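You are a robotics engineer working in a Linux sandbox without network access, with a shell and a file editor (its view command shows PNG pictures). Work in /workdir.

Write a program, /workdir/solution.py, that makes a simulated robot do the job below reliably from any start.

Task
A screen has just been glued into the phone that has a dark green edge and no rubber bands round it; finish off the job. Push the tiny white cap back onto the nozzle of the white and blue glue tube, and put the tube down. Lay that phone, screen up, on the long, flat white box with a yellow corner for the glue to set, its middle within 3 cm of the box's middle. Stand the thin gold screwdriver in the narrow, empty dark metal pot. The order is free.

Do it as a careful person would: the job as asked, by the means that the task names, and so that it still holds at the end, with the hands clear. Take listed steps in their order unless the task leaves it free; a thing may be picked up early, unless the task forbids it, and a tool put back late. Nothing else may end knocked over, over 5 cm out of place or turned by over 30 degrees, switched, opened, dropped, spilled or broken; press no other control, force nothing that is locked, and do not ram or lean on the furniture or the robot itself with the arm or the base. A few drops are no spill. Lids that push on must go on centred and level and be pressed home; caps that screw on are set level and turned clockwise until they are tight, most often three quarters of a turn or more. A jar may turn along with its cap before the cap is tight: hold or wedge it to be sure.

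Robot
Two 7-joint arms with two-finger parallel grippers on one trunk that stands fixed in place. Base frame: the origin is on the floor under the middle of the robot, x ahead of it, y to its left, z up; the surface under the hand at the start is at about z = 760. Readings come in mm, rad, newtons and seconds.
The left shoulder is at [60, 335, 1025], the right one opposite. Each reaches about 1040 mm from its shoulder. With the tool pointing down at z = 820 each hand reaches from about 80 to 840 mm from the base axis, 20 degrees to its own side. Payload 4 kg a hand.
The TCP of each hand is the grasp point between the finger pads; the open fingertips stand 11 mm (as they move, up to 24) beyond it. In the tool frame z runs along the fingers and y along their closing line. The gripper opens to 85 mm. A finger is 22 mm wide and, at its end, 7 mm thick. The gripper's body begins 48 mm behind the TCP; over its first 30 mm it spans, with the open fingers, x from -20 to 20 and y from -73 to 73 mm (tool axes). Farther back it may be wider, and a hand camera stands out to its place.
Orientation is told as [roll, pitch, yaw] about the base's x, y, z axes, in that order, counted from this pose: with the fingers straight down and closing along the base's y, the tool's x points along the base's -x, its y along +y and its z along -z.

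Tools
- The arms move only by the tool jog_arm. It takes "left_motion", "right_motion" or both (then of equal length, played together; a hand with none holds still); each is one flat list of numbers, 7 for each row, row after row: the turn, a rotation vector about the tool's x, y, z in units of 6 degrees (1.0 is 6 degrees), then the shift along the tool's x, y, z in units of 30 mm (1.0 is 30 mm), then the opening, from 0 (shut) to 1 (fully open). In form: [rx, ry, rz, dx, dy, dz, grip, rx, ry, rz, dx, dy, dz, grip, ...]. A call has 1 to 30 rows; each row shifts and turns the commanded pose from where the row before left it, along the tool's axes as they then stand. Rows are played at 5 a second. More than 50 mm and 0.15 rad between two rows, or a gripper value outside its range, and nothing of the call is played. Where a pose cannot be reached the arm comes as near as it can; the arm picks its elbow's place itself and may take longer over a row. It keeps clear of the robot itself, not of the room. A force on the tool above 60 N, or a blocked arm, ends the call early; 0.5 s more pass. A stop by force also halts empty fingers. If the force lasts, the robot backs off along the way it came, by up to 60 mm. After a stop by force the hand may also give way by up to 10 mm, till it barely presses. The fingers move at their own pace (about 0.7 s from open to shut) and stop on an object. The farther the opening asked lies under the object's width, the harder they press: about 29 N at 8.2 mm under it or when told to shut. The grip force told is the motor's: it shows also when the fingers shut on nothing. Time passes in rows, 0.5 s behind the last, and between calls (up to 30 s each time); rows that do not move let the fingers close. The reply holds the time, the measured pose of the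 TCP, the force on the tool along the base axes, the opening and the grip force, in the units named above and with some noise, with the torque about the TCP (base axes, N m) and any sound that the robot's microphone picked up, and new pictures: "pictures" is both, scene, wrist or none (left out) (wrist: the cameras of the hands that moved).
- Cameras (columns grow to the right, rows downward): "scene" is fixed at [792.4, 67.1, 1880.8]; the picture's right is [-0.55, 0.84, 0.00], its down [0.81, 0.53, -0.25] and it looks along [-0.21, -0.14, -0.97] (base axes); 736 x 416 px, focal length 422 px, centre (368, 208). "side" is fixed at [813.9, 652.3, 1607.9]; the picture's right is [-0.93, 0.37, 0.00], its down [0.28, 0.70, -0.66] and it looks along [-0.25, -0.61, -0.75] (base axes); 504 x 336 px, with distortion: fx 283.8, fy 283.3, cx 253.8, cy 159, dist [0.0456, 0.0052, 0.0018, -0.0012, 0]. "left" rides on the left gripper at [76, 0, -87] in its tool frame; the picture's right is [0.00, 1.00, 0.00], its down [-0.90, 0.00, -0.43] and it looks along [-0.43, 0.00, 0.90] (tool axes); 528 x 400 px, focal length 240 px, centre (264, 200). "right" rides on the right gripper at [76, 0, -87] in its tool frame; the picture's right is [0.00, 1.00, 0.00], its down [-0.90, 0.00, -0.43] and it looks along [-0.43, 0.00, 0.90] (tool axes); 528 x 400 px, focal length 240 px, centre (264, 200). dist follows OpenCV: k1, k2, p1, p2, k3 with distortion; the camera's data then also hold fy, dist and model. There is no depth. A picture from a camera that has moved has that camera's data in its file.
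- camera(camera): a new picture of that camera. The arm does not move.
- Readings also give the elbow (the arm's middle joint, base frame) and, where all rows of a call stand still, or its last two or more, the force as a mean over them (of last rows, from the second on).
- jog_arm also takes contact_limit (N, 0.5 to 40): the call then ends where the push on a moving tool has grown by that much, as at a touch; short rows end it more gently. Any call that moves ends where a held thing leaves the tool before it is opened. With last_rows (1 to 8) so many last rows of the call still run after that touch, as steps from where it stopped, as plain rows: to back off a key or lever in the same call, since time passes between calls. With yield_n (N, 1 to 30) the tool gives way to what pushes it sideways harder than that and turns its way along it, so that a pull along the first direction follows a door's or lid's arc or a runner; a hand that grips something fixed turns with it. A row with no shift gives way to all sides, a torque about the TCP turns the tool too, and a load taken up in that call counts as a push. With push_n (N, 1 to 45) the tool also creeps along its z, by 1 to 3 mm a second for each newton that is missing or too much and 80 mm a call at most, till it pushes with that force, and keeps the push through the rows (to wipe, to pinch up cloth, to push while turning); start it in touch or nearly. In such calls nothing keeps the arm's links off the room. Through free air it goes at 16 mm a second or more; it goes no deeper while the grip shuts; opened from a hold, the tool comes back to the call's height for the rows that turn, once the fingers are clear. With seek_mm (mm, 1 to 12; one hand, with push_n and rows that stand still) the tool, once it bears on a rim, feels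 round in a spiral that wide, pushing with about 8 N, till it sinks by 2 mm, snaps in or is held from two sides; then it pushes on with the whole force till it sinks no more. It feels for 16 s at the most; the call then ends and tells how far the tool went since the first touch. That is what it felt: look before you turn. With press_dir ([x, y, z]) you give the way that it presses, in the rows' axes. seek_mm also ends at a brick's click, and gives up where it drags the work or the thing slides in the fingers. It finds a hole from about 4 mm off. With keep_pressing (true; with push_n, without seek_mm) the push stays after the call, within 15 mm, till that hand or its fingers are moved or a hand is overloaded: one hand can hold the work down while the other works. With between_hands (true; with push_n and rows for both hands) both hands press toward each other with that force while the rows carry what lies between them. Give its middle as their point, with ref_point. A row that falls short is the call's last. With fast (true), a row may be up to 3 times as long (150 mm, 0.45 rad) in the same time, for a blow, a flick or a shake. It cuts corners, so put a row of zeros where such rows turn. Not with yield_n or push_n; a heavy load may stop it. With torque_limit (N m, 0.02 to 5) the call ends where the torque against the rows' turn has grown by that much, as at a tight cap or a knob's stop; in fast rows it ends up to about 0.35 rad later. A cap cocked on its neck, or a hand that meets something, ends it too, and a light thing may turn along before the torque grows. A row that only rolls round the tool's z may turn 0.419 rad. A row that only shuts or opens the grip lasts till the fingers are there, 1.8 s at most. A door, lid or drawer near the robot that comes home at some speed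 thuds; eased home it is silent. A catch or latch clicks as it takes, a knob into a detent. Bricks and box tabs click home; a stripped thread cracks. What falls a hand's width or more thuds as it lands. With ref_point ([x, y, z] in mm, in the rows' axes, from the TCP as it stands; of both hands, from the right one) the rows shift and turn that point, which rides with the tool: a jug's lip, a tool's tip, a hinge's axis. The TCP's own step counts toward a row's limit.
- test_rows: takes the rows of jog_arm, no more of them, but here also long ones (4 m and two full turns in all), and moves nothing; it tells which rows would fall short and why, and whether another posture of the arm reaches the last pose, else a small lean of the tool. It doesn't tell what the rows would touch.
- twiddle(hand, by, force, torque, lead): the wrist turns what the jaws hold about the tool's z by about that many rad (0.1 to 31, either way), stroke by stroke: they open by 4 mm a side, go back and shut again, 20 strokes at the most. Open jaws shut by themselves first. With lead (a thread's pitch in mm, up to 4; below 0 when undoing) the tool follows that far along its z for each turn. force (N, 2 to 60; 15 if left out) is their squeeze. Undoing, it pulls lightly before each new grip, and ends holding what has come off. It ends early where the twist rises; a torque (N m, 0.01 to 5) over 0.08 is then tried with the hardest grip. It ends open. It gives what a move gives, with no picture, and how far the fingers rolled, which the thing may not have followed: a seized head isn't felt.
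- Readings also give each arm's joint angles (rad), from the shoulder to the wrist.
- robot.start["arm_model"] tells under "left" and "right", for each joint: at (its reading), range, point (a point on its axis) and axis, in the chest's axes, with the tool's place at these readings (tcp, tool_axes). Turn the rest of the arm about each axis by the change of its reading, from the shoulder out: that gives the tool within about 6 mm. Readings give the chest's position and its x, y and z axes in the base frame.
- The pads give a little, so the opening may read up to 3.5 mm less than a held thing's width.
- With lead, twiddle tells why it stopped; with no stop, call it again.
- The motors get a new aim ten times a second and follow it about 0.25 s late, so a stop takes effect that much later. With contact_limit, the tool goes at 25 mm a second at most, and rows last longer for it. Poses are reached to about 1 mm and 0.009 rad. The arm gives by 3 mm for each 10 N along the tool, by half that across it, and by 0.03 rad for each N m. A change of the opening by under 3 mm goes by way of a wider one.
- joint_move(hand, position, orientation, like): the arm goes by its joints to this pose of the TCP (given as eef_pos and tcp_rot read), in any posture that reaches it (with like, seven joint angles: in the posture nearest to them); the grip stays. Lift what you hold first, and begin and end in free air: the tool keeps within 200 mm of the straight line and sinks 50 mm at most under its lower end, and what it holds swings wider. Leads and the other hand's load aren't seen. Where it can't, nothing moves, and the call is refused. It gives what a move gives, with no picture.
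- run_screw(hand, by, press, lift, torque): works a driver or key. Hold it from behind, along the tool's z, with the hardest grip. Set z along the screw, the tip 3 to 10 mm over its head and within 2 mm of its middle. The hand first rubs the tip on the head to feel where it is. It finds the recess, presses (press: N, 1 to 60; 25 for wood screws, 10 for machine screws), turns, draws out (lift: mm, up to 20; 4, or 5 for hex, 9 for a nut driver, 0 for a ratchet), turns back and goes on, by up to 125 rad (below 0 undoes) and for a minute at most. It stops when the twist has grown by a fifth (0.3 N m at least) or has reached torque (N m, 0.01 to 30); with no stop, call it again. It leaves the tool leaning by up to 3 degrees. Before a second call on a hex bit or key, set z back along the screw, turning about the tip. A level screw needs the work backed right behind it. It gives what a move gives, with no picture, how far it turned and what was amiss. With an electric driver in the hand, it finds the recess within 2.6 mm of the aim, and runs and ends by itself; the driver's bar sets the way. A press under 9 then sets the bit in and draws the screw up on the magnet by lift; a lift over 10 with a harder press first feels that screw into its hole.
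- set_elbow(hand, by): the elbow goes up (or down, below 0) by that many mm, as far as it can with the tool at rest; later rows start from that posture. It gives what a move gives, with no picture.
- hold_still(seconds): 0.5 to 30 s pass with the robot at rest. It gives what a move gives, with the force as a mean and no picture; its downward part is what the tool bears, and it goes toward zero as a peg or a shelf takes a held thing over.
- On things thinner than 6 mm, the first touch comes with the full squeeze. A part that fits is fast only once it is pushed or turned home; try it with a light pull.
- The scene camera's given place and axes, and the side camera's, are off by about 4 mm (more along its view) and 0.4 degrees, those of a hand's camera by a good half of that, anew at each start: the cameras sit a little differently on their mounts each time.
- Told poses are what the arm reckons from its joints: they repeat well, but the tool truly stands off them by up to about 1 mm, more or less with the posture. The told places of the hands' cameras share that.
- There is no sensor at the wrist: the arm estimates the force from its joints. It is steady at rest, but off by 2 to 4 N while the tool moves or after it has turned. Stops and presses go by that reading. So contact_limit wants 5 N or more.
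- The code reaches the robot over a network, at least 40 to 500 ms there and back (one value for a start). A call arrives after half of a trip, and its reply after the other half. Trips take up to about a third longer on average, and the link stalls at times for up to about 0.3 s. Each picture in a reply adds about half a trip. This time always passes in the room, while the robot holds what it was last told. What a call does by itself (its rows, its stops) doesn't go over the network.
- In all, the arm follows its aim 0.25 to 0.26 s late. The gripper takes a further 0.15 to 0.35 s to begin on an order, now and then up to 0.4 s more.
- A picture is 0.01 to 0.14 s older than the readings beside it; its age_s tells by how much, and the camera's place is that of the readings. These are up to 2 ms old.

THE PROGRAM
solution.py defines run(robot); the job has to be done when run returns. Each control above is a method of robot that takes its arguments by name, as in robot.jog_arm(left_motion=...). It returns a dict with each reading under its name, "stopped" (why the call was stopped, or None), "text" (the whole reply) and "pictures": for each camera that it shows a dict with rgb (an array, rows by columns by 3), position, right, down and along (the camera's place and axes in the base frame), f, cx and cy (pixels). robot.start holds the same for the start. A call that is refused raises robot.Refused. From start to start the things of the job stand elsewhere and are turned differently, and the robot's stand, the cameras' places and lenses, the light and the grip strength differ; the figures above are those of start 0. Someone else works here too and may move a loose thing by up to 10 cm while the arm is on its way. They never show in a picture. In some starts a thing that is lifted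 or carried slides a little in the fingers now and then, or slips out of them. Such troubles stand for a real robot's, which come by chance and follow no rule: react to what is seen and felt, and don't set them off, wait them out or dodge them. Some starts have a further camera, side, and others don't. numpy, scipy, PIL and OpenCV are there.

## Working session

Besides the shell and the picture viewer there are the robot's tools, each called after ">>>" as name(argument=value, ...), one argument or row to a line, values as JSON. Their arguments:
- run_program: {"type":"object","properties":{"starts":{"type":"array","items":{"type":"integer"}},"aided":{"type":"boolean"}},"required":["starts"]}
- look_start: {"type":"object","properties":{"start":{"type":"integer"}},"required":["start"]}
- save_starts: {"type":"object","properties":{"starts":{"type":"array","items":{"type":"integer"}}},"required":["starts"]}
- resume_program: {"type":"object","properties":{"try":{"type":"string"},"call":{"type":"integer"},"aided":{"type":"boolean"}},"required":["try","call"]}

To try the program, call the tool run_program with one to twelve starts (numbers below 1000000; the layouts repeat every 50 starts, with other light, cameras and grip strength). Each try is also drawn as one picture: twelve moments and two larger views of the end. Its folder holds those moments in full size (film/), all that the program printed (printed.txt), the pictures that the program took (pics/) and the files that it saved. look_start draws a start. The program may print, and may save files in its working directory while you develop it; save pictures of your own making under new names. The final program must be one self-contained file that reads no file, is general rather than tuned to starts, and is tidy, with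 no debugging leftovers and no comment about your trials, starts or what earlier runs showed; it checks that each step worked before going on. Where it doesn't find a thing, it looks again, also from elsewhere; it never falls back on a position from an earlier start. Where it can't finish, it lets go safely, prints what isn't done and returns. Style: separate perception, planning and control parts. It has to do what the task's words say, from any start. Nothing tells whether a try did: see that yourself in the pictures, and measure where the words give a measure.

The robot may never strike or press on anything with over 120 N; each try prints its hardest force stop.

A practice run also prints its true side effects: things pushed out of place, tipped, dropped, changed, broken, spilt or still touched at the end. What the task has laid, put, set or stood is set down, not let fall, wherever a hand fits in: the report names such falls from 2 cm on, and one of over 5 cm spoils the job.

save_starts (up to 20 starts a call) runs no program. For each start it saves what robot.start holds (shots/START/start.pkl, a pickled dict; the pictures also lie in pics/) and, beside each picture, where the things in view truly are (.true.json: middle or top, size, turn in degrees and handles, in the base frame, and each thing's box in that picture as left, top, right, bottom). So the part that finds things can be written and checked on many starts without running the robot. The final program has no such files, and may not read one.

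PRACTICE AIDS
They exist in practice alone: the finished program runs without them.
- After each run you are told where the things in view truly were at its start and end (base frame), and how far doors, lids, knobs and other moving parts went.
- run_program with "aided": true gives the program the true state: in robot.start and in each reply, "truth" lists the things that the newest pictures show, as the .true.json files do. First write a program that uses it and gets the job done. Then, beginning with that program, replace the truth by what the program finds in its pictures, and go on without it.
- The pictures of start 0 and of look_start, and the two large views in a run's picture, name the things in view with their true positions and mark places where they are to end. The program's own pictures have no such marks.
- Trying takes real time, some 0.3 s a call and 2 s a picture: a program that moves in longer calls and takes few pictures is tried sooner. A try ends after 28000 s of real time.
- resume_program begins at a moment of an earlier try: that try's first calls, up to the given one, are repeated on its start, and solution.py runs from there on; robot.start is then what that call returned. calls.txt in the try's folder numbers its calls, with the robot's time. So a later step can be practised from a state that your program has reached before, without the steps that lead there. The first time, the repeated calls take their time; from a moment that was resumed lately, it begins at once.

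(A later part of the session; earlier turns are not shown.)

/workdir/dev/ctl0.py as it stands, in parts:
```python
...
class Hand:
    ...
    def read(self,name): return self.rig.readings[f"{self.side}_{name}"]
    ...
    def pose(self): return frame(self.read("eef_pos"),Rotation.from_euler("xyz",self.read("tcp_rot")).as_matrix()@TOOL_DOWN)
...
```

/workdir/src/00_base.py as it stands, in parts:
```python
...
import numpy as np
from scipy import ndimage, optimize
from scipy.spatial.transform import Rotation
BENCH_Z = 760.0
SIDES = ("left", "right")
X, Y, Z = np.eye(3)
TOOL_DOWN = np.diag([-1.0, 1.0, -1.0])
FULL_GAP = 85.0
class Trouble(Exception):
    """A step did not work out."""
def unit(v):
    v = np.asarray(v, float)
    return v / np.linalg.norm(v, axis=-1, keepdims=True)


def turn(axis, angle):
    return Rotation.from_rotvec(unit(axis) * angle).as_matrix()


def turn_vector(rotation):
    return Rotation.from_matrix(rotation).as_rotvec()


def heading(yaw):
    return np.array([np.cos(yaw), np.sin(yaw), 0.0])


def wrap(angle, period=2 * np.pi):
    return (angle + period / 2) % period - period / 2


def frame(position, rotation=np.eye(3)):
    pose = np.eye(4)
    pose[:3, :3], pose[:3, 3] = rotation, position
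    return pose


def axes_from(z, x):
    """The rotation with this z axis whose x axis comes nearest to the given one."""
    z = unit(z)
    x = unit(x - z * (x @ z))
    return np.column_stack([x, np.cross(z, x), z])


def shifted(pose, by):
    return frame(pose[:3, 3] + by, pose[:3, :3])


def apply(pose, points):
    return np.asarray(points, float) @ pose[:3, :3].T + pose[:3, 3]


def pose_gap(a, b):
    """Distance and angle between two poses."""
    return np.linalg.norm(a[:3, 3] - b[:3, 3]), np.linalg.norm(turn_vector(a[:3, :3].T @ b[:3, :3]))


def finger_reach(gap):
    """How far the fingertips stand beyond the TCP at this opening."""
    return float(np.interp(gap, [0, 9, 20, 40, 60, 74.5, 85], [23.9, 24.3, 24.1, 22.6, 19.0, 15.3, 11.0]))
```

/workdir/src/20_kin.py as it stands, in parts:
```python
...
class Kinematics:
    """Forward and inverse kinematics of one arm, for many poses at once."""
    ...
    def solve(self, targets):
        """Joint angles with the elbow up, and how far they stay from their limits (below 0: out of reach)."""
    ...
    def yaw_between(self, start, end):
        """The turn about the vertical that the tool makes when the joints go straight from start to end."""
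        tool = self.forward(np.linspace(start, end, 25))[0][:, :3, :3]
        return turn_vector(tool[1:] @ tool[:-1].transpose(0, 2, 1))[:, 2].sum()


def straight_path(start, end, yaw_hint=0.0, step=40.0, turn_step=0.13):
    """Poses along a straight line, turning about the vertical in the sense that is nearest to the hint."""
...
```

```bash
cd /workdir
cat > src/05_things.py <<'E'
# Length, width and height of each thing. Its x axis runs along its length: to the nozzle, the tip or the mouth.
SIZES = {"tube": (102, 42, 24), "cap": (18, 11, 11), "driver": (100, 8, 8),
         "phone": (158, 74, 8), "box": (190, 95, 18), "pot": (32, 32, 70)}
TUBE_RISE = np.radians(6)
POT_FLOOR = 3.0


@dataclass
class Thing:
    name: str
    pose: np.ndarray
    size: tuple

    @classmethod
    def lying(cls, name, place, yaw, base=BENCH_Z):
        size, rotation = SIZES[name], turn(Z, yaw)
        height = size[2] / 2
        if name == "tube":
            rotation, height = rotation @ turn(Y, -TUBE_RISE), 8.0
        return cls(name, frame([place[0], place[1], base + height], rotation), size)

    @classmethod
    def standing(cls, name, place, yaw=0.0, base=BENCH_Z):
        size = SIZES[name]
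        return cls(name, frame([place[0], place[1], base + size[0] / 2], turn(Z, yaw) @ turn(Y, np.pi / 2)), size)

    def at(self, pose):
        return Thing(self.name, pose, self.size)

    @property
    def centre(self):
        return self.pose[:3, 3]

    @property
    def axis(self):
        return self.pose[:3, 0]

    @property
    def front(self):
        return self.centre + self.axis * self.size[0] / 2

    @property
    def yaw(self):
        return np.arctan2(-self.pose[0, 1], self.pose[1, 1])

    @property
    def upright(self):
        return abs(self.axis[2]) > 0.7

    def corners(self):
        return apply(self.pose, np.array(list(itertools.product((-0.5, 0.5), repeat=3))) * self.size)

    def points(self):
        grid = [np.linspace(-s / 2, s / 2, 2 + int(s / 12)) for s in self.size]
        return apply(self.pose, np.array(list(itertools.product(*grid))))

    def distance(self, points):
        outside = np.abs((points - self.centre) @ self.pose[:3, :3]) - np.array(self.size) / 2
        return np.linalg.norm(np.maximum(outside, 0), axis=-1) + np.minimum(outside.max(-1), 0)


def hand_parts(gap):
    """The hand as prisms in the tool frame, each given by two rectangles (x from, x to, y from, y to, z).

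    The first two are the finger pads.
    """
    tip, half = finger_reach(gap), gap / 2
    knuckle = 46 + 27 * gap / FULL_GAP
    finger = [[(-11, 11, half, half + 7.5, tip), (-11, 11, half, half + 7.5, tip - 38)],
              [(-9, 9, half + 7, half + 12, tip - 9), (-11, 11, half + 7, half + 18, tip - 38)],
              [(-19, 19, half + 2, half + 21, tip - 38), (-20, 20, 8, knuckle, -62)]]
    parts = [[(a, b, s * c, s * d, z) for a, b, c, d, z in part] for part in finger for s in (1, -1)]
    for rectangle, near, far in [((-20, 20, -knuckle, knuckle), -57, -78), ((-34, 34, -34, 34), -78, -310),
                                 ((38, 101, -14, 14), -76, -112), ((38, 87, -48, 48), -137, -165),
                                 ((-58, -38, -15, 15), -77, -115)]:
        parts.append([(*rectangle, near), (*rectangle, far)])
    return [np.array([[[(x, y, r[4]) for y in r[2:4]] for x in r[:2]] for r in part], float) for part in parts]


E
cat > src/22_plan.py <<'E'
def hand_points(gap):
    """Points that fill the finger pads, and points that fill the rest of the hand."""
    clouds = []
    for part in hand_parts(gap):
        for axis in range(3):
            near, far = part.take(0, axis), part.take(1, axis)
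            count = 2 + int(np.linalg.norm(far - near, axis=-1).max() / (6 if len(clouds) < 2 else 16))
            part = np.linspace(near, far, count, axis=axis)
        clouds.append(part.reshape(-1, 3))
    return np.vstack(clouds[:2]), np.vstack(clouds[2:])


def leaning(yaw, lean):
    """The tool pointing down and leaning towards this heading, with its camera on that side."""
    return axes_from(heading(yaw) * np.sin(lean) - Z * np.cos(lean), heading(yaw))


def pinch_pose(spot, yaw, lean, width, lowest):
    """The tool pose whose pads hold the spot squarely, with the fingertips ending at the height lowest."""
    rotation, slope = leaning(yaw, lean), max(abs(lean), 1e-3)
    depth = spot[2] - lowest
    towards = np.sign(lean) if lean else 1.0
    middle = (min(22 * np.cos(slope), depth / np.tan(slope)) - depth * np.tan(slope)) / 2
    corner = spot - heading(yaw) * towards * middle - Z * depth
    return frame(corner - rotation @ [-11 * towards, 0, finger_reach(width)], rotation)


@dataclass
class Grip:
    """How a kind of thing is held: its width there, the opening to come with, and the tips' height over its support."""
    width: float
    opening: float
    floor: float


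GRIPS = {"tube": Grip(35, 56, 2.0), "cap": Grip(10.5, 34, 4.0), "driver": Grip(7, 28, 0.6), "phone": Grip(74, 85, 0.8)}
HOVER = 60.0


@dataclass
class Grasp:
    side: str
    tool: np.ndarray
    thing: Thing
    cost: float

    def tool_for(self, thing_pose):
        return thing_pose @ np.linalg.inv(self.thing.pose) @ self.tool


@dataclass
class Push:
    side: str
    start: np.ndarray
    way: np.ndarray
    outcome: Thing


class Planner:
    """Chooses grasps, places and paths that the arms reach and that keep clear of what is on the bench."""

    REACH = 715.0
    HAND_LENGTH = 309.5
    SIDE_LIMIT = 650.0

    def __init__(self, kinematics, bench):
        self.kinematics, self.bench = kinematics, bench

    def clearance(self, tool, gap, ignore=(), load=None):
        """The least distance from the hand, and from points that it carries, to the things around."""
        pads, body = (apply(tool, cloud) for cloud in hand_points(gap))
        points = np.vstack([pads, body] + ([] if load is None else [apply(tool, load)]))
        return min(self.bench.distance(points, ignore), 2 * (body[:, 2].min() - BENCH_Z),
                   self.SIDE_LIMIT - np.abs(points[:, 1]).max())

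    def costs(self, side, tools, gap, ignore=(), rise=HOVER, least=5.0):
        """What each tool pose costs, coming down on it from this much higher; infinite where it can't be taken."""
        tools = np.array(tools)
        raised = tools.copy()
        raised[:, 2, 3] += rise
        joints, margin = self.kinematics[side].solve(np.concatenate([tools, raised]))
        margin = np.minimum(margin, 2.75 - np.abs(joints[:, 6])).reshape(2, -1).min(0)
        costs = np.full(len(tools), np.inf)
        for k in np.flatnonzero(margin > 0):
            room = min(self.clearance(shifted(tools[k], Z * up), gap, ignore) for up in (0, 30))
            if room > least:
                costs[k] = 2 * max(0, 0.3 - margin[k]) + max(0, 20 - room) / 12
        return costs

    def grasps(self, thing, sides, along, yaws, leans, liked_lean):
        """The grasps of a thing at a spot along its length, best first. Leans are in degrees."""
        grip = GRIPS[thing.name]
        spot = thing.centre + thing.axis * along
        support = thing.corners()[:, 2].min() if thing.name == "phone" else BENCH_Z
        choices = list(itertools.product(yaws, leans))
        tools = [pinch_pose(spot, yaw, np.radians(lean), grip.width, support + grip.floor) for yaw, lean in choices]
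        ignore = [thing.name] + (["box"] if support > BENCH_Z + 5 else [])
        found = [Grasp(side, tool, thing, cost + abs(lean - liked_lean) / 60)
                 for side in sides
                 for tool, (_, lean), cost in zip(tools, choices, self.costs(side, tools, grip.opening, ignore, least=3))
                 if cost < np.inf]
        return sorted(found, key=lambda grasp: grasp.cost)

    def middle_grasps(self, thing, sides=SIDES):
        """Any grasp across the middle of a lying thing."""
        along = {"tube": 10, "driver": -12, "phone": 0}[thing.name]
        return self.grasps(thing, sides, along, [thing.yaw, thing.yaw + np.pi], range(-15, 51, 5), 0)

    def tube_grasps(self, tube):
        """Grasps for the left hand that leave the nozzle free and in its camera's view."""
        return self.grasps(tube, ["left"], 10, [tube.yaw + np.pi], range(0, 41, 5), 15)

    def cap_grasps(self, cap):
        """Grasps for the right hand that leave the mouth free."""
        if cap.upright:
            return self.grasps(cap, ["right"], 0, np.radians(range(0, 360, 15)), range(0, 31, 5), -30)
        return self.grasps(cap, ["right"], -1, [cap.yaw], range(30, 51, 5), 50)

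    def driver_grasps(self, driver):
        """Grasps at the handle's end, with the tip in the camera's view."""
        return self.grasps(driver, SIDES, -36, [driver.yaw], range(20, 51, 5), 30)

    def placement(self, grasp, targets, ignore=(), rise=HOVER):
        """The best of the (thing's pose, cost) targets for this grasp, as (cost, thing's pose)."""
        tools = [grasp.tool_for(pose) for pose, _ in targets]
        costs = self.costs(grasp.side, tools, GRIPS[grasp.thing.name].opening, [grasp.thing.name, *ignore], rise)
        costs += [cost for _, cost in targets]
        return costs.min(), targets[costs.argmin()][0]

    def transfer(self, grasps, place):
        """The grasp that is best both for picking and for the placement that place(grasp) finds, or None."""
        totals = [grasp.cost + place(grasp)[0] for grasp in grasps]
        return grasps[int(np.argmin(totals))] if totals and min(totals) < np.inf else None

    def into_pot(self, grasp):
        pot = self.bench.things["pot"]
        targets = [(Thing.standing("driver", pot.centre, yaw, BENCH_Z + POT_FLOOR).pose, 0.0)
                   for yaw in np.radians(range(0, 360, 12))]
        return self.placement(grasp, targets, ["pot"], rise=95)

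    def onto_box(self, grasp):
        box = self.bench.things["box"]
        targets = [(Thing.lying("phone", box.centre, box.yaw + off, BENCH_Z + box.size[2]).pose,
                    1.5 * abs(wrap(off, np.pi))) for off in np.radians(range(0, 360, 6))]
        return self.placement(grasp, targets, ["box"], rise=45)

    def driver_grasp(self, driver):
        return self.transfer(self.driver_grasps(driver), self.into_pot)

    def phone_grasp(self, phone):
        return self.transfer(self.middle_grasps(phone), self.onto_box)

    def relocation(self, thing, suits):
        """A grasp and a free place on the bench from which the thing can be taken as suits(thing) demands."""
        grasps = self.middle_grasps(thing)
        if not grasps:
            return None
        middle = np.array([self.bench.near_edge + 110, 0.0])
        spots = [middle + (dx, dy) for dx in range(-45, 106, 30) for dy in range(-300, 301, 30)]
        spots.sort(key=lambda spot: np.linalg.norm(spot - middle) + 0.4 * np.linalg.norm(spot - thing.centre[:2]))
        for spot, yaw in itertools.product(spots, np.radians([45, 0, 90, 135, 180, 225, 270, 315])):
            goal = Thing.lying(thing.name, spot, yaw)
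            if self.bench.has_room(goal, 22) and suits(goal):
                grasp = self.transfer(grasps, lambda grasp: self.placement(grasp, [(goal.pose, 0.0)]))
                if grasp:
                    return grasp, goal
        return None

    def push(self, thing, suits):
        """A pull on the far side of a lying thing, with shut fingers, after which it suits or is at least nearer."""
        across = thing.pose[:3, 1] * -np.sign(thing.pose[0, 1])
        length, width, height = thing.size
        fallback = None
        for distance, share in itertools.product((25, 40, 55, 70, 90, 110), (0.7, -0.7, 0.4, -0.4, 0.0)):
            touch = thing.centre + heading(thing.yaw) * share * length / 2 - across * width / 2
            sweep = slide(thing, touch, across * distance)
            if not all(self.bench.has_room(stage, 6, margin=0) for stage in sweep):
                continue
            done = suits(sweep[-1]) and suits(sweep[-2])
            if not done and fallback and sweep[-1].centre[0] >= fallback.outcome.centre[0]:
                continue
            push = self.push_from(touch, across, distance, sweep[-1])
            if push and done:
                return push
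            fallback = push or fallback
        return fallback

    def push_from(self, touch, across, distance, outcome):
        yaw, run_up = np.arctan2(-across[1], -across[0]), 12.0
        choices = list(itertools.product(np.radians([0, 15, -15, 30, -30]), np.radians(range(0, 51, 5))))
        tools = []
        for off, lean in choices:
            rotation = leaning(yaw + off, lean)
            corner = touch - across * (run_up + 6 * np.tan(lean) + 7 * abs(np.sin(off)))
            tools.append(frame([*corner[:2], BENCH_Z + 2] - rotation @ [-11, 0, finger_reach(0)], rotation))
        way = across * (distance + run_up)
        best, least = None, np.inf
        for side in SIDES:
            costs = (self.costs(side, tools, 0, [outcome.name]) + [abs(off) + lean for off, lean in choices]
                     + self.costs(side, [shifted(tool, way) for tool in tools], 0, [outcome.name]))
            if costs.min() < least:
                best, least = Push(side, tools[costs.argmin()], way, outcome), costs.min()
        return best


def slide(thing, touch, way):
    """The stages that a flat thing passes when one point of it is pushed along the bench."""
    steps = int(np.linalg.norm(way) / 8) + 1
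    gyration = (0.38 * np.hypot(*thing.size[:2])) ** 2
    grabbed = apply(np.linalg.inv(thing.pose), touch)
    stages = [thing]
    for _ in range(steps):
        now = stages[-1]
        lever = now.pose[:3, :3] @ grabbed
        sideways = np.array([-lever[1], lever[0]])
        shift = np.linalg.solve(np.eye(2) + np.outer(sideways, sideways) / gyration, way[:2] / steps)
        stages.append(Thing.lying(thing.name, now.centre[:2] + shift, now.yaw + sideways @ shift / gyration))
    return stages


E
cat > src/18_bench.py <<'E'
@dataclass
class Bench:
    """What is known of the bench: the job's things, other things, and the x of its near edge."""
    things: dict = field(default_factory=dict)
    clutter: list = field(default_factory=list)
    near_edge: float = 0.0
    DEPTH = 250.0

    def distance(self, points, ignore=()):
        others = [thing for name, thing in self.things.items() if name not in ignore] + self.clutter
        return min([np.inf] + [thing.distance(points).min() for thing in others])

    def has_room(self, thing, space, margin=15.0):
        """Whether a thing would lie this far from all others and, with a margin, that far within the bench."""
        points = thing.points()
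        depth = points[:, 0] - self.near_edge
        inside = depth.min() > 15 and (not margin or depth.max() < self.DEPTH - margin)
        return inside and self.distance(points, [thing.name]) > space


E
cat > dev/truth.py <<'E'
import json,glob,pickle
NAMES={'glue tube':'tube','glue cap':'cap','pentalobe screwdriver':'driver','green phone':'phone','screen box':'box','steel pot':'pot'}
def true_things(lst):
    out={};clutter=[]
    for t in lst:
        n=NAMES.get(t['name']); c=np.array(t['centre']); y=np.radians(t.get('yaw',0))
        if n=='tube': th=Thing.lying(n,c,y-np.pi/2); th.pose[2,3]=c[2]
        elif n=='cap':
            th=Thing.standing(n,c) if t['tilt']<45 else Thing.lying(n,c,y+np.pi/2); th.pose[2,3]=c[2]
        elif n=='driver':
            th=Thing.lying(n,c,y+np.pi); th.pose[2,3]=c[2]
        elif n: th=Thing.lying(n,c,y); th.pose[2,3]=c[2]
        else:
            if t['name']=='watch display': clutter.append(Thing('clutter',frame([*c[:2],772]),(40,46,24)))
            continue
        out[n]=th
    return out,clutter
def start_truth(s):
    th={}
    for f in glob.glob(f'/workdir/shots/{s}/pics/*.true.json'):
        for t in json.load(open(f))['things']: th[t['name']]=t
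    c=np.array(th['glue tube']['centre']); o=np.round((c-[650,-61,768])/50)*50
    th.setdefault('glue cap',dict(name='glue cap',centre=list(o+[630,-150,769]),yaw=-90,tilt=0))
    th.setdefault('watch display',dict(name='watch display',centre=list(o+[620,-280,764]),yaw=-90,tilt=0))
    return list(th.values()),o
E
cat > dev/t2.py <<'E'
import time,sys
for f in ['src/00_base.py','src/05_things.py','src/18_bench.py','src/20_kin.py','src/22_plan.py','dev/truth.py']: exec(open(f).read())
def desc(g): return None if g is None else f"{g.side[0]}{np.degrees(np.arcsin(-g.tool[2,0]))*-1:.0f}/{g.cost:.1f}"
for s in range(35):
    st=pickle.load(open(f'shots/{s}/start.pkl','rb')); chest=frame(st['chest position'],np.array(st['chest axes']).T)
    lst,o=start_truth(s); th,cl=true_things(lst); t0=time.time()
    P=Planner({h:Kinematics(st['arm_model'][h],chest) for h in SIDES},Bench(th,cl,527+o[0]))
    out=[s,'tube',desc((P.tube_grasps(th['tube'])+[None])[0]),'cap',desc((P.cap_grasps(th['cap'])+[None])[0])]
    g=P.driver_grasp(th['driver']); out+=['drv',desc(g)]
    if g is None:
        r=P.relocation(th['driver'],P.driver_grasp)
        if r: out+=['reloc',desc(r[0]),r[1].centre[:2].round(),round(np.degrees(r[1].yaw))]
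        else:
            p=P.push(th['driver'],P.middle_grasps); out+=['PUSH',p and (p.side,p.way.round())]
    del th['driver']
    g=P.phone_grasp(th['phone']); out+=['ph',desc(g)]
    if g is None:
        p=P.push(th['phone'],P.phone_grasp); out+=['PUSH',p and (p.side[0],p.way[0].round().item(),p.outcome.centre[:2].round(),round(np.degrees(p.outcome.yaw)))]
        if p: g=P.phone_grasp(p.outcome); out+=[desc(g)]
    if g: out+=['off',round(np.degrees(wrap(th['phone'].at(P.onto_box(g)[1]).yaw-th['box'].yaw,np.pi)))]
    print(*out,f'{time.time()-t0:.0f}s',flush=True)
E
python3 dev/t2.py | sed 's/array//g'
```

```text
0 tube l15/0.0 cap r0/0.5 drv l30/0.0 ph l10/0.2 off 0 3s
1 tube l15/0.0 cap r0/0.5 drv l30/0.0 ph l45/1.3 off -12 1s
2 tube l30/0.2 cap r0/0.5 drv r30/0.0 ph None PUSH ('l', -52.0, ([816., 155.]), -75) l45/0.8 off 0 4s
3 tube l20/0.1 cap r0/0.5 drv r30/0.0 ph l15/0.2 off 0 4s
4 tube l15/0.5 cap r0/0.5 drv l30/0.0 ph l30/0.6 off 0 2s
5 tube l20/0.5 cap r0/0.5 drv None reloc r5/0.7 [702.   0.] 45 ph None PUSH ('l', -52.0, ([813., -53.]), -75) l45/1.1 off 0 3s
6 tube l20/0.1 cap r0/0.5 drv r30/0.0 ph l45/1.0 off 0 2s
7 tube l15/0.0 cap r0/0.5 drv None reloc r-5/0.5 [652.   0.] 45 ph l45/0.9 off 6 2s
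8 tube l15/0.0 cap r0/0.5 drv r30/0.0 ph l0/0.1 off 0 5s
9 tube l20/0.1 cap r0/0.5 drv None reloc r30/0.5 [702.   0.] -90 ph l35/0.6 off 12 5s
10 tube l20/0.1 cap r0/0.5 drv l30/0.0 ph l35/1.0 off 0 2s
11 tube l20/0.1 cap r0/0.5 drv None reloc r50/1.3 [642. 240.] -90 ph l0/0.0 off 0 8s
12 tube l20/0.8 cap r0/0.5 drv None reloc l0/0.0 [622.   0.] 90 ph l15/0.3 off 0 4s
13 tube l20/0.1 cap r0/0.5 drv None reloc l-15/0.2 [702.   0.] 90 ph l20/0.3 off 0 4s
14 tube l25/0.2 cap r0/0.5 drv l30/0.0 ph None PUSH ('l', -37.0, ([777., -46.]), -81) l45/0.8 off 0 3s
15 tube l30/0.2 cap r0/0.5 drv r30/0.0 ph None PUSH ('r', -52.0, ([843., -82.]), -75) None 2s
16 tube l20/1.3 cap r5/1.4 drv r30/0.9 ph l25/0.4 off -24 3s
17 tube l20/0.1 cap r5/0.6 drv l30/0.0 ph l35/0.9 off 0 2s
18 tube l20/0.1 cap r0/0.5 drv l30/0.0 ph l0/0.0 off 0 5s
19 tube l15/0.9 cap r0/0.5 drv None reloc r15/0.7 [642.   0.] 90 ph l25/0.4 off 0 3s
20 tube l15/0.0 cap r0/0.5 drv r30/0.0 ph l10/0.2 off 0 4s
21 tube l35/1.0 cap r0/0.5 drv None reloc r10/0.5 [722.   0.] 45 ph None PUSH ('r', -67.0, ([837., -41.]), -111) r50/1.6 off -60 4s
22 tube l15/0.0 cap r0/0.5 drv r30/0.3 ph l30/0.7 off 0 2s
23 tube l30/0.2 cap r0/0.5 drv None reloc r35/0.6 [752.   0.] -90 ph None PUSH ('l', -52.0, ([824.,  24.]), -75) l50/0.9 off 0 4s
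24 tube l20/0.3 cap r0/0.5 drv r20/1.3 ph None PUSH ('l', -37.0, ([802.,   7.]), -81) l50/1.0 off 0 3s
25 tube l15/0.0 cap r0/0.5 drv l30/0.0 ph l-15/0.3 off 0 3s
26 tube l20/1.3 cap r0/0.5 drv l30/0.0 ph l0/0.0 off 0 5s
27 tube l30/0.2 cap r0/0.5 drv r30/0.1 ph None PUSH ('l', -67.0, ([845.,  69.]), -69) l40/1.0 off 18 3s
28 tube l15/1.3 cap r0/0.5 drv l30/0.6 ph l0/0.0 off 0 5s
29 tube l15/0.0 cap r0/0.5 drv l30/0.0 ph l25/0.6 off 0 2s
30 tube l20/0.1 cap r5/0.6 drv l30/0.0 ph None PUSH ('l', -37.0, ([783.,  67.]), -81) l40/0.7 off 18 3s
31 tube l20/0.1 cap r0/0.5 drv None reloc r-15/0.2 [672.   0.] 45 ph None PUSH ('l', -52.0, ([805.,  91.]), -75) l35/0.7 off 0 5s
32 tube l15/0.0 cap r0/0.5 drv l30/0.0 ph l15/0.2 off 0 3s
33 tube l15/0.0 cap r0/0.5 drv None reloc l30/0.7 [702.  60.] 90 ph None PUSH ('l', -37.0, ([778., 123.]), -81) l30/0.5 off 0 12s
34 tube l30/0.2 cap r0/0.5 drv None reloc r25/0.4 [ 692. -210.] 90 ph l5/0.1 off 0 16s
```

```bash
cd /workdir; python3 - <<'E'
s=open('src/22_plan.py').read()
s=s.replace('''        margin = np.minimum(margin, 2.75 - np.abs(joints[:, 6])).reshape(2, -1).min(0)
        costs = np.full(len(tools), np.inf)
        for k in np.flatnonzero(margin > 0):
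''','''        margin = np.minimum(margin, 2.75 - np.abs(joints[:, 6])).reshape(2, -1).min(0)
        crossing = -OUTWARD[side] * np.stack([tools[:, 1, 3], tools[:, 1, 3] - self.HAND_LENGTH * tools[:, 1, 2]])
        costs = np.full(len(tools), np.inf)
        for k in np.flatnonzero((margin > 0) & (crossing[0] < 290) & (crossing[1] < 270)):
''')
s=s.replace('''costs[k] = 2 * max(0, 0.3 - margin[k]) + max(0, 20 - room) / 12
''','''costs[k] = 2 * max(0, 0.3 - margin[k]) + max(0, 20 - room) / 12 + max(0, crossing[:, k].max()) / 500
''')
s=s.replace('''    def grasps(self, thing, sides''','''    def within_reach(self, side, tool):
        """The pose, drawn level towards the shoulder as far as is needed to reach it."""
        arm = tool[:3, 3] - tool[:3, 2] * self.HAND_LENGTH - self.kinematics[side].shoulder
        excess = np.linalg.norm(arm[:2]) - np.sqrt(max(self.REACH ** 2 - arm[2] ** 2, 0))
        return shifted(tool, -unit(arm * [1, 1, 0]) * max(excess, 0))

    def route(self, side, start, joints, end, gap, load=None, ignore=()):
        """The lowest clear path between two poses that keeps the wrist within its range, or None."""
        kinematics = self.kinematics[side]
        hint = kinematics.yaw_between(joints, kinematics.solve(end)[0][0])
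        cloud = np.vstack([*hand_points(gap)] + ([] if load is None else [load]))
        level = [start] + straight_path(start, end, hint)
        far = pose_gap(start, end)[0] > 60 or pose_gap(start, end)[1] > 0.3
        floor = BENCH_Z + (25 if load is not None or not far else 115)
        for lift in range(0, 161, 20):
            lows = np.array([apply(pose, cloud)[:, 2].min() for pose in level])
            path = [self.within_reach(side, shifted(pose, Z * max(0, floor + lift - low)))
                    for pose, low in zip(level, lows)]
            rooms = np.array([self.clearance(pose, gap, ignore, load) for pose in path])
            ends = min(self.clearance(pose, gap, ignore, load) for pose in (start, end))
            if rooms.min() > (25 if far else min(15, ends - 1)):
                return densify([start] + path + [end])
        return None

    def grasps(self, thing, sides''')
s=s.replace('''    def relocation(self''','''    def meeting(self, tube_grasp, cap_grasp):
        """Where the tube is held out and how the cap comes onto it, as the poses of the two when joined."""
        best, least = None, np.inf
        spins = np.radians(range(-180, 180, 15))
        for dx, y, height, rise in itertools.product((110, 60, 160), (-10, 50, -70), (85, 130), np.radians([30, 45, 15])):
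            nozzle = np.array([0, -np.cos(rise), np.sin(rise)])
            mouth = np.array([self.bench.near_edge + dx, y, BENCH_Z + height])
            tube = frame(mouth - nozzle * SIZES["tube"][0] / 2, turn(Z, -np.pi / 2) @ turn(Y, -rise))
            left = tube_grasp.tool_for(tube)
            cost = self.costs("left", [left], GRIPS["tube"].opening, ["tube", "cap"], rise=20, least=20)[0]
            cost += (abs(dx - 110) + abs(y + 10) + height - 85) / 200 + abs(rise - np.radians(30))
            if cost >= least or self.bench.distance(tube_grasp.thing.at(tube).points(), ["tube", "cap"]) < 12:
                continue
            caps = [cap_seat(tube) @ frame([0, 0, 0], turn(X, spin)) for spin in spins]
            rights = [cap_grasp.tool_for(cap) for cap in caps]
            costs = sum(self.costs("right", [shifted(tool, nozzle * back) for tool in rights], GRIPS["cap"].opening,
                                   ["tube", "cap"], rise=20, least=15) for back in (0, 60))
            costs += [cost + 1 - tool[0, 0] for tool in rights]
            for k in np.argsort(costs):
                if costs[k] < least and hands_apart(left, rights[k]) > 12:
                    best, least = (tube, caps[k]), costs[k]
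        return best

    def relocation(self''')
s=s.replace('''def slide(thing''','''def cap_seat(tube_pose):
    """The pose of the cap when it sits on the tube."""
    return tube_pose @ frame([(SIZES["tube"][0] + SIZES["cap"][0]) / 2, 0, 0], turn(Z, np.pi))


def hands_apart(left, right):
    """The least distance between the hand that holds the tube and the hand that lets go of the cap."""
    clouds = [apply(tool, np.vstack(hand_points(gap)))
              for tool, gap in ((left, GRIPS["tube"].width), (right, GRIPS["cap"].opening))]
    return spatial.cKDTree(clouds[0]).query(clouds[1])[0].min()


def slide(thing''')
open('src/22_plan.py','w').write(s)
s=open('src/00_base.py').read()
s=s.replace('import ndimage, optimize','import ndimage, optimize, spatial').replace('SIDES = ("left", "right")\n','SIDES = ("left", "right")\nOUTWARD = {"left": 1, "right": -1}\n')
open('src/00_base.py','w').write(s)
s=open('src/20_kin.py').read()
s+='''def densify(poses):
    """The same path without repeats and with every step short enough for one row."""
    path = [poses[0]]
    for pose in poses[1:]:
        distance, angle = pose_gap(path[-1], pose)
        if distance > 0.2 or angle > 0.002:
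            path += straight_path(path[-1], pose, step=45, turn_step=0.14)
    return path[1:] or poses[-1:]


'''
open('src/20_kin.py','w').write(s)
E
cat > src/30_control.py <<'E'
# ======================================================================================================
# Control
# ======================================================================================================

class Hand:
    """One arm with its gripper. It keeps track of the commanded pose, from which the robot counts its rows."""

    def __init__(self, rig, side):
        self.rig, self.side = rig, side
        self.aim = self.pose
        self.opening = min(self.gap, FULL_GAP)
        self.load = None

    def reading(self, name):
        return self.rig.readings[f"{self.side}_{name}"]

    @property
    def pose(self):
        rotation = Rotation.from_euler("xyz", self.reading("tcp_rot")).as_matrix() @ TOOL_DOWN
        return frame(self.reading("eef_pos"), rotation)

    @property
    def gap(self):
        return self.reading("finger_gap")

    @property
    def joints(self):
        return np.array(self.reading("joint angles"))

    @property
    def held(self):
        """The thing in the fingers, in the base frame."""
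        return self.load.at(self.pose @ self.load.pose)

    @property
    def grasp(self):
        return Grasp(self.side, self.pose, self.held, 0.0)

    def rows(self, poses):
        rows = []
        for before, after in zip([self.aim] + poses, poses):
            step = np.linalg.inv(before) @ after
            rows += [*turn_vector(step[:3, :3]) / np.radians(6), *step[:3, 3] / 30, self.opening / FULL_GAP]
        return [float(value) for value in rows]

    def follow(self, poses, **options):
        """Plays a path. Returns whether it was played to its end; raises Trouble if the load is gone."""
        for first in range(0, len(poses), 30):
            part = poses[first:first + 30]
            reply = self.rig.call("jog_arm", pictures="none", **{f"{self.side}_motion": self.rows(part)}, **options)
            distance, angle = pose_gap(self.pose, part[-1])
            arrived = not reply["stopped"] and distance < 4 and angle < 0.03
            self.aim = shifted(part[-1], (self.pose - part[-1])[:3, 3] / 2) if arrived else self.pose
            self.check_load(reply)
            if not arrived:
                return False
        return True

    def check_load(self, reply):
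        if self.load and self.gap < GRIPS[self.load.name].least:
            name, self.load = self.load.name, None
            raise Trouble(f"the {name} slipped out of the {self.side} hand")

    def move(self, target, step=40.0, **options):
        return self.follow(straight_path(self.aim, target, step=step), **options)

    def shift(self, by, step=40.0, **options):
        return self.move(shifted(self.aim, by), step, **options)

    def feel(self, target, limit=8.0):
        """Moves slowly until the target is reached or something is touched. Returns the distance still to go."""
        self.follow(straight_path(self.aim, target, step=5.0), contact_limit=limit)
        return pose_gap(self.pose, target)[0]

    def set_opening(self, gap):
        self.opening = gap
        self.follow([self.aim] * 3)

    def release(self):
        opening, self.load = GRIPS[self.load.name].opening, None
        self.set_opening(opening)

    def change_posture(self, target, joints):
        angles = Rotation.from_matrix(target[:3, :3] @ TOOL_DOWN).as_euler("xyz")
        try:
            reply = self.rig.call("joint_move", hand=self.side, position=target[:3, 3].tolist(),
                                  orientation=angles.tolist(), like=joints.tolist())
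        except self.rig.robot.Refused as refusal:
            raise Trouble(f"the {self.side} arm finds no posture: {refusal}")
        self.aim = self.pose
        self.check_load(reply)


class Rig:
    """The link to the robot, with its latest readings."""

    def __init__(self, robot):
        self.robot, self.readings, self.sounds = robot, dict(robot.start), []
        chest = frame(robot.start["chest position"], np.array(robot.start["chest axes"]).T)
        self.kinematics = {side: Kinematics(robot.start["arm_model"][side], chest) for side in SIDES}
        self.hands = {side: Hand(self, side) for side in SIDES}

    def call(self, control, **arguments):
        reply = getattr(self.robot, control)(**arguments)
        self.readings.update(reply)
        self.sounds.append(str(reply.get("heard", "")))
        return reply

    def settle(self, seconds=0.5):
        reply = self.call("hold_still", seconds=seconds)
        for hand in self.hands.values():
            hand.check_load(reply)

    def picture(self, camera):
        return self.call("camera", camera=camera)["pictures"][camera]


E
python3 - <<'E'
s=open('/workdir/src/22_plan.py').read()
s=s.replace('''    """How a kind of thing is held: its width there, the opening to come with, and the tips' height over its support."""
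    width: float
''','''    """How a kind of thing is held: its width there, the least gap that still means it is held, the opening to
    come with, and the fingertips' height over its support."""
    width: float
    least: float
''').replace('''GRIPS = {"tube": Grip(35, 56, 2.0), "cap": Grip(10.5, 34, 4.0), "driver": Grip(7, 28, 0.6), "phone": Grip(74, 85, 0.8)}''','''GRIPS = {"tube": Grip(35, 15, 56, 2.0), "cap": Grip(10.5, 4, 34, 4.0),
         "driver": Grip(7, 2.5, 28, 0.6), "phone": Grip(74, 60, 85, 0.8)}''')
open('/workdir/src/22_plan.py','w').write(s)
E
cat > dev/job0.py <<'E'
import os
LOG=[]
class Job:
    def __init__(self, robot):
        self.rig=Rig(robot); self.hands=self.rig.hands; self.bench=Bench(); self.planner=Planner(self.rig.kinematics,self.bench)
        self.truth={t['name']:t for t in robot.start['truth']}; self.n=0
        call=self.rig.call
        def logged(control,**a):
            r=call(control,**a)
            for t in r.get('truth',[]) or []: self.truth[t['name']]=t
            if control!='camera':
                h=[s for s in SIDES if s+'_motion' in a or a.get('hand')==s]
                extra=[l for l in r['text'].split('\n') if not l.startswith(('left_','right_','chest','time_s','left joints','right joints'))]
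                for s in h:
                    H=self.hands[s]; inh=''
                    if H.load:
                        t=[t for t in self.truth.values() if NAMES.get(t['name'])==H.load.name][0]
                        inh=(apply(np.linalg.inv(H.pose),t['centre'])-H.load.centre).round(0),t['yaw'],t['tilt']
                    print(f"  {r['time_s']:.0f} {s[0]} {H.pose[:3,3].round(1)} gap {H.gap} F {H.reading('wrist_force')} q {H.joints.round(1)}",inh,*extra)
            return r
        self.rig.call=logged
    def snap(self,c,tag):
        p=dict(self.rig.picture(c)); p['truth']=dict(self.truth); p['hands']={s:(h.pose,h.gap,h.load and (h.load.name,h.load.pose)) for s,h in self.hands.items()}
        p['rgb']=cv2.imencode('.png',p['rgb'])[1]; p['camera']=c
        pickle.dump(p,open(f'{self.n:02d}_{tag}_{c}.pkl','wb')); self.n+=1
    def update(self):
        th,cl=true_things(self.truth.values())
        for n,t in th.items():
            if not any(h.load and h.load.name==n for h in self.hands.values()) and n not in self.gone: 
                if n in self.bench.things and np.linalg.norm(t.centre-self.bench.things[n].centre)>5: print('MOVED',n,self.bench.things[n].centre,t.centre)
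                self.bench.things[n]=t
        self.bench.clutter=cl
    def travel(self,hand,target,ignore=()):
        load=hand.load.points() if hand.load else None
        path=self.planner.route(hand.side,hand.aim,hand.joints,target,hand.gap if hand.load else max(hand.gap,hand.opening),load,ignore)
        if path is None: raise Trouble('no route')
        if not hand.follow(path):
            print('SHORT',pose_gap(hand.pose,target))
            high=self.planner.within_reach(hand.side,shifted(target,Z*100))
            hand.shift(Z*80); hand.change_posture(high,self.rig.kinematics[hand.side].solve(high)[0][0])
            if not hand.move(target): raise Trouble('short')
    def park(self,hand):
        if not hand.load: hand.opening=85
        self.travel(hand,frame([440,OUTWARD[hand.side]*430,1000],leaning(0,0.2)))
    def survey(self):
        self.snap('scene','survey')
        for s,h in self.hands.items():
            for y,lean in ((130,25.5),(265,42),(400,25.5)):
                Rr=leaning(0,np.radians(lean)); cam=np.array([self.bench.near_edge+25,OUTWARD[s]*y,BENCH_Z+345])
                h.opening=85; self.travel(h,frame(cam-Rr@[76,0,-87],Rr)); self.snap(s,'survey')
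            self.park(h)
        self.update()
    def pick(self,name,plan):
        for _ in range(4):
            thing=self.bench.things[name]; g=plan(thing)
            if g is None: raise Trouble('no grasp '+name)
            print('PICK',name,g.side,np.degrees(np.arccos(-g.tool[2,2])).round())
            h=self.hands[g.side]; h.opening=GRIPS[name].opening
            self.travel(h,shifted(g.tool,Z*HOVER)); self.snap(g.side,'hover'+name); self.update()
            if np.linalg.norm(self.bench.things[name].centre-thing.centre)<3: break
        h.move(shifted(g.tool,Z*22),25); self.snap(g.side,'low'+name); self.update()
        left=h.feel(g.tool); print('left',left)
        h.set_opening(0)
        h.load=thing.at(np.linalg.inv(h.pose)@thing.pose); del self.bench.things[name]
        h.check_load(None); self.snap(g.side,'shut'+name)
        h.shift(Z*35,12); self.snap(g.side,'held'+name)
        return h
    def put(self,h,pose,ignore=(),look=None):
        name=h.load.name; tool=h.grasp.tool_for(pose)
        self.travel(h,shifted(tool,Z*28),ignore); self.snap(h.side,'over'+name)
        print('left',h.feel(shifted(tool,-Z*1.5),7))
        h.release(); self.bench.things[name]=Thing(name,pose,SIZES[name]); h.shift(Z*HOVER,20); self.snap(h.side,'put'+name); self.update()
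    def cap(self):
        P=self.planner; L,R=self.hands['left'],self.hands['right']
        first=lambda f:(lambda t:(f(t)+[None])[0])
        self.pick('tube',first(P.tube_grasps)); home=true_things([t for t in self.home])[0]['tube'].pose
        tube,cap=P.meeting(L.grasp,P.cap_grasps(self.bench.things['cap'])[0])
        self.travel(L,L.grasp.tool_for(tube)); self.snap('left','present')
        self.pick('cap',first(P.cap_grasps))
        tube,cap=P.meeting(L.grasp,R.grasp); n=tube[:3,0]
        if pose_gap(L.held.pose,tube)[0]>5: self.travel(L,L.grasp.tool_for(tube))
        seat=R.grasp.tool_for(cap)
        self.travel(R,shifted(seat,n*60)); self.snap('right','far')
        R.move(shifted(seat,n*35)); self.snap('right','mid'); self.snap('left','mid')
        R.move(shifted(seat,n*18)); self.snap('right','near'); self.snap('left','near')
        self.rig.sounds.clear(); l0=L.pose
        R.feel(shifted(seat,-n*30),17); self.rig.settle(); print('SOUND',self.rig.sounds,(L.pose-l0)[:3,3]@n)
        R.feel(shifted(seat,n*9),30); print('PULL',(L.pose-l0)[:3,3]@n,(R.pose-seat)[:3,3]@n)
        R.move(seat,5); R.release(); self.gone.add('cap'); R.shift(n*45,15); self.snap('right','capped'); self.snap('left','capped')
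        self.park(R); self.put(L,home); self.park(L)
    def nudge(self,name,suits):
        p=self.planner.push(self.bench.things[name],suits)
        if p is None: raise Trouble('no push')
        h=self.hands[p.side]; h.opening=0; print('PUSH',name,p.way,p.outcome.centre,np.degrees(p.outcome.yaw))
        self.travel(h,shifted(p.start,Z*HOVER)); self.snap(p.side,'prepush'); h.move(shifted(p.start,Z*20)); h.feel(p.start); h.feel(shifted(p.start,p.way),20)
        h.shift(-unit(p.way)*4); h.shift(Z*HOVER); self.snap(p.side,'pushed'); self.update(); t=self.bench.things[name]; print('PUSHED',t.centre,np.degrees(t.yaw)); self.park(h)
    def driver(self):
        P=self.planner
        if not P.driver_grasp(self.bench.things['driver']):
            g,goal=P.relocation(self.bench.things['driver'],P.driver_grasp)
            h=self.pick('driver',lambda t:P.relocation(t,P.driver_grasp)[0]); self.put(h,goal.pose); self.park(h)
        h=self.pick('driver',P.driver_grasp)
        for _ in range(3):
            pot=self.bench.things['pot']; tool=h.grasp.tool_for(P.into_pot(h.grasp)[1])
            self.travel(h,shifted(tool,Z*95)); self.snap(h.side,'overpot'); self.update()
            if np.linalg.norm(self.bench.things['pot'].centre-pot.centre)<3: break
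        h.move(shifted(tool,Z*75),10);self.snap(h.side,'rimpot')
        print('left',h.feel(shifted(tool,-Z*4),6)); self.snap(h.side,'inpot'); h.release(); self.gone.add('driver')
        self.bench.things['driver']=Thing('driver',frame([*pot.centre[:2],813]),(50,50,106))
        h.shift(-h.aim[:3,2]*35+Z*25,12); self.snap(h.side,'stood'); h.shift(Z*40); self.park(h)
    def phone(self):
        P=self.planner
        for _ in range(4):
            if P.phone_grasp(self.bench.things['phone']): break
            self.nudge('phone',P.phone_grasp)
        h=self.pick('phone',P.phone_grasp); self.update()
        self.put(h,P.onto_box(h.grasp)[1],['box']); self.park(h)
def run(robot):
    j=Job(robot); j.gone=set(); j.bench.near_edge=round((j.truth['glue tube']['centre'][0]-650)/50)*50+527
    j.survey(); j.home=list(j.truth.values())
    for f in (j.cap,j.driver,j.phone):
        try: f()
        except Trouble as t:
            print('TROUBLE',t)
            for h in j.hands.values():
                h.load=None; h.set_opening(85); h.shift(Z*60); j.park(h)
            j.snap('scene','trouble'); j.update()
    j.survey()
E
cat > dev/aided.sh <<'E'
cat src/00_base.py src/05_things.py src/18_bench.py src/20_kin.py src/22_plan.py src/30_control.py dev/truth.py dev/job0.py > solution.py
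E
sh dev/aided.sh
```

```text
(no output)
```

>>> run_program(
  starts=[2],
  aided=true,
)

```text
start 2: the program ran to its end; ended at 212 s after 128 calls; force stops 0; side effects: none; picture: runs/008_start2/film.png
truly, at the start (base frame, mm): glue tube middle [749.0, -111.0, 768.0], turned -90.0 degrees; green phone middle [840.0, 163.0, 764.0], turned -90.0 degrees; screen box middle [807.0, 435.0, 769.0], turned -162.0 degrees; pentalobe screwdriver middle [700.0, 19.0, 764.0], turned -93.0 degrees; steel pot middle [810.0, -349.0, 795.0], turned 70.0 degrees
truly, at the end (base frame, mm): glue tube middle [750.0, -111.0, 768.0], turned -94.0 degrees; green phone middle [809.0, 435.0, 782.0], turned 18.0 degrees; screen box middle [807.0, 435.0, 769.0], turned -162.0 degrees; pentalobe screwdriver middle [807.0, -344.0, 813.0], turned 110.0 degrees; steel pot middle [810.0, -349.0, 795.0], turned 70.0 degrees; watch display middle [720.0, -330.0, 764.0], turned -90.0 degrees; board brush middle [750.0, -550.0, 766.0], turned 0.0 degrees
truly, parts that move: solder sucker plunger slides from 0 (shut) to 24 (open) mm: -0 at the start, -0 to -0 on the way, -0 at the end
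 0.2  1.2  0.   0.7  0.1  0.7 -0.2] 
  154 l [890.  218.4 788. ] gap 0.0 F [-1.8, -0.5, -0.2] q [ 0.2  1.2  0.   0.8  0.1  0.7 -0.2] 
  157 l [838.  218.6 789.3] gap 0.0 F [1.0, 0.6, -0.9] q [ 0.2  1.1  0.1  1.1  0.1  0.5 -0.2] 
  158 l [842.  218.1 788.8] gap 0.0 F [0.0, 2.2, -1.9] q [ 0.2  1.1  0.1  1.1  0.1  0.5 -0.2] 
  159 l [841.5 218.3 848.9] gap 0.0 F [-0.5, 0.5, 0.5] q [ 0.2  1.   0.   1.   0.1  0.6 -0.2] 
MOVED phone [840. 163. 764.] [815. 156. 764.]
PUSHED [815. 156. 764.] -75.0
  163 l [440.9 432.1 998.9] gap 85.3 F [2.4, 0.6, -1.6] q [-0.4  0.1 -0.1  1.9 -0.1  0.9  0.3] 
PICK phone left 45.0
  168 l [814.4 157.8 840.4] gap 85.3 F [-0.9, -0.1, -1.2] q [-0.2  1.3 -0.7  0.6 -0.1  1.1  1.4] 
  170 l [813.6 157.7 801.5] gap 85.3 F [-1.7, 0.9, -2.1] q [-0.2  1.4 -0.7  0.6 -0.1  1.1  1.5] 
  172 l [813.5 158.8 778.7] gap 85.3 F [0.0, -1.6, 0.9] q [-0.2  1.4 -0.7  0.6 -0.1  1.   1.5] 
left 1.070264466172578
  174 l [813.6 158.9 779.2] gap 73.9 F [1.0, -0.9, 0.8] q [-0.2  1.4 -0.7  0.6 -0.1  1.   1.5] 
  176 l [813.5 158.8 814.4] gap 73.9 F [0.0, 0.5, -1.7] q [-0.2  1.4 -0.7  0.6 -0.1  1.1  1.5] (array([0., 1., 1.]), -75.0, 0)
  181 l [805.4 433.9 824.4] gap 73.9 F [0.0, -1.1, 0.1] q [ 0.   0.9  0.1  1.5 -0.9 -0.1  0.6] (array([0., 1., 1.]), 18.0, 0)
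  183 l [805.5 433.7 797.6] gap 73.9 F [-0.5, -0.3, 3.0] q [-0.1  1.   0.   1.5 -0.9 -0.2  0.7] (array([0., 0., 1.]), 18.0, 0)
left 2.3285423438872996
  186 l [805.4 433.6 797.6] gap 85.3 F [-0.3, 0.5, 0.6] q [-0.   1.   0.   1.5 -0.9 -0.2  0.7] 
  188 l [805.3 434.  855.5] gap 85.3 F [0.4, -0.7, 0.0] q [ 0.1  0.9  0.3  1.5 -0.9  0.   0.7] 
  191 l [440.3 432.2 998.8] gap 85.3 F [2.1, 1.5, -0.7] q [ 0.3  0.1  0.7  1.9 -0.2  0.9  0.5] 
  194 l [619.3 130.  993.2] gap 85.3 F [0.0, 0.6, -0.7] q [ 0.9  0.5  0.7  1.6 -0.2  0.8 -0.2] 
  197 l [653.9 265.4 990. ] gap 85.3 F [-0.9, -1.5, -0.3] q [ 0.5  0.4  0.4  1.9 -0.3  0.2  0.2] 
  199 l [621.3 400.5 992.7] gap 85.3 F [0.3, -0.1, -1.3] q [ 0.1  0.4  0.4  1.7 -0.4  0.7  0.5] 
  202 l [439.8 430.7 999.9] gap 85.3 F [2.7, 0.8, -0.4] q [ 0.1  0.1  0.4  1.9 -0.2  0.9  0.4] 
  205 r [ 621.1 -129.4  993.9] gap 85.3 F [-1.8, -0.7, 1.7] q [ 0.1  0.5 -0.5  1.5  0.6  0.9 -0.8] 
  207 r [ 654.3 -265.4  989.7] gap 85.3 F [3.1, -2.9, 1.9] q [-0.   0.4 -0.3  1.9  0.9  0.3 -1. ] 
  210 r [ 621.  -399.9  993.6] gap 85.3 F [1.3, -0.9, -0.1] q [-0.7  0.5 -0.8  1.6  0.5  0.7 -0.2] 
  212 r [ 440.6 -430.4 1000.7] gap 85.3 F [-0.2, -0.7, 1.8] q [-1.1  0.2 -1.   1.9  0.2  0.9  0.1]
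```

```bash
cd /workdir
grep -v "^  " runs/008_start2/printed.txt; grep -A9 -B1 "stopped\|heard" runs/008_start2/printed.txt | cut -c1-170 | head -14; du -sh runs/008_start2; df -h . | tail -1
```

```text
PICK tube left 30.0
SHORT (np.float64(4.76635761354088), np.float64(0.0062338945168699))
left 0.4740464086188122
PICK cap right 0.0
left 1.0065597203326286
SOUND ['snap', ''] -14.877945491468385
PULL -14.95115057222525 9.266402759588166
SHORT (np.float64(20.017492350442005), np.float64(0.0256922948022634))
left 4.256759330758378
PICK driver right 30.0
left 0.9760778676083531
left 4.8129458854059
PUSH phone [-5.20000000e+01 -1.15463195e-14 -0.00000000e+00] [815.70119735 154.85331439 764.        ] -74.72482792901451
SHORT (np.float64(5.49229998509233), np.float64(0.011604911434818437))
MOVED phone [840. 163. 764.] [815. 156. 764.]
PUSHED [815. 156. 764.] -75.0
PICK phone left 45.0
left 1.070264466172578
left 2.3285423438872996
  69 r [686.4  10.6 867.3] gap 10.4 F [-0.1, 1.5, -2.3] q [-0.3  1.5 -1.3  1.1  0.3  0.8  1.1] (array([-1., -1., -0.]), -8.0, 60)
  73 r [689.5  41.  850.7] gap 10.4 F [2.6, -2.2, 0.4] q [-0.3  1.5 -1.3  1.   0.4  0.8  1.1] (array([-1.,  0.,  0.]), -8.0, 60) heard: snap stopped in row 12 (right hand
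SOUND ['snap', ''] -14.877945491468385
  76 r [687.   18.4 863.6] gap 10.4 F [-0.7, 0.4, 0.5] q [-0.3  1.5 -1.3  1.1  0.3  0.8  1.1] (array([-1., -0., -0.]), -8.0, 60) heard: pop
PULL -14.95115057222525 9.266402759588166
  78 r [686.7  25.7 857.3] gap 10.4 F [-3.1, -0.1, 0.8] q [-0.3  1.5 -1.3  1.1  0.3  0.8  1.1] (array([-0., -0.,  0.]), -7.0, 60)
  79 r [686.8  25.6 858.5] gap 34.5 F [-3.4, 0.3, 0.4] q [-0.3  1.5 -1.3  1.1  0.3  0.8  1.1] 
  81 r [686.8 -13.5 881. ] gap 34.5 F [-3.1, -1.1, -2.0] q [-0.4  1.5 -1.3  1.1  0.3  0.9  1.1] 
  86 r [ 441.  -430.1 1001.2] gap 85.3 F [-2.0, -1.3, 2.3] q [-1.   0.2 -0.8  1.9  0.1  0.9  0.1] 
  90 l [737.  -95.7 803.5] gap 33.9 F [-2.0, -1.8, -0.6] q [ 0.7  1.2  0.1  0.8  0.4  0.8 -0.9] (array([0., 1., 1.]), -91.0, 84)
SHORT (np.float64(20.017492350442005), np.float64(0.0256922948022634))
  91 l [738.  -95.6 884.1] gap 33.9 F [-1.6, -1.6, -0.9] q [ 0.7  1.1  0.1  0.7  0.3  1.  -0.8] (array([-0.,  0.,  1.]), -91.0, 84)
  92 l [ 733.5 -110.4  916. ] gap 33.1 F [-2.7, -0.4, -2.2] q [ 0.7  1.1  0.   0.6  0.4  1.1 -0.8] (array([-1.,  1.,  2.]), -93.0, 84)
--
36M	runs/008_start2
/dev/vda        252G  1.6G   80G   2% /
```

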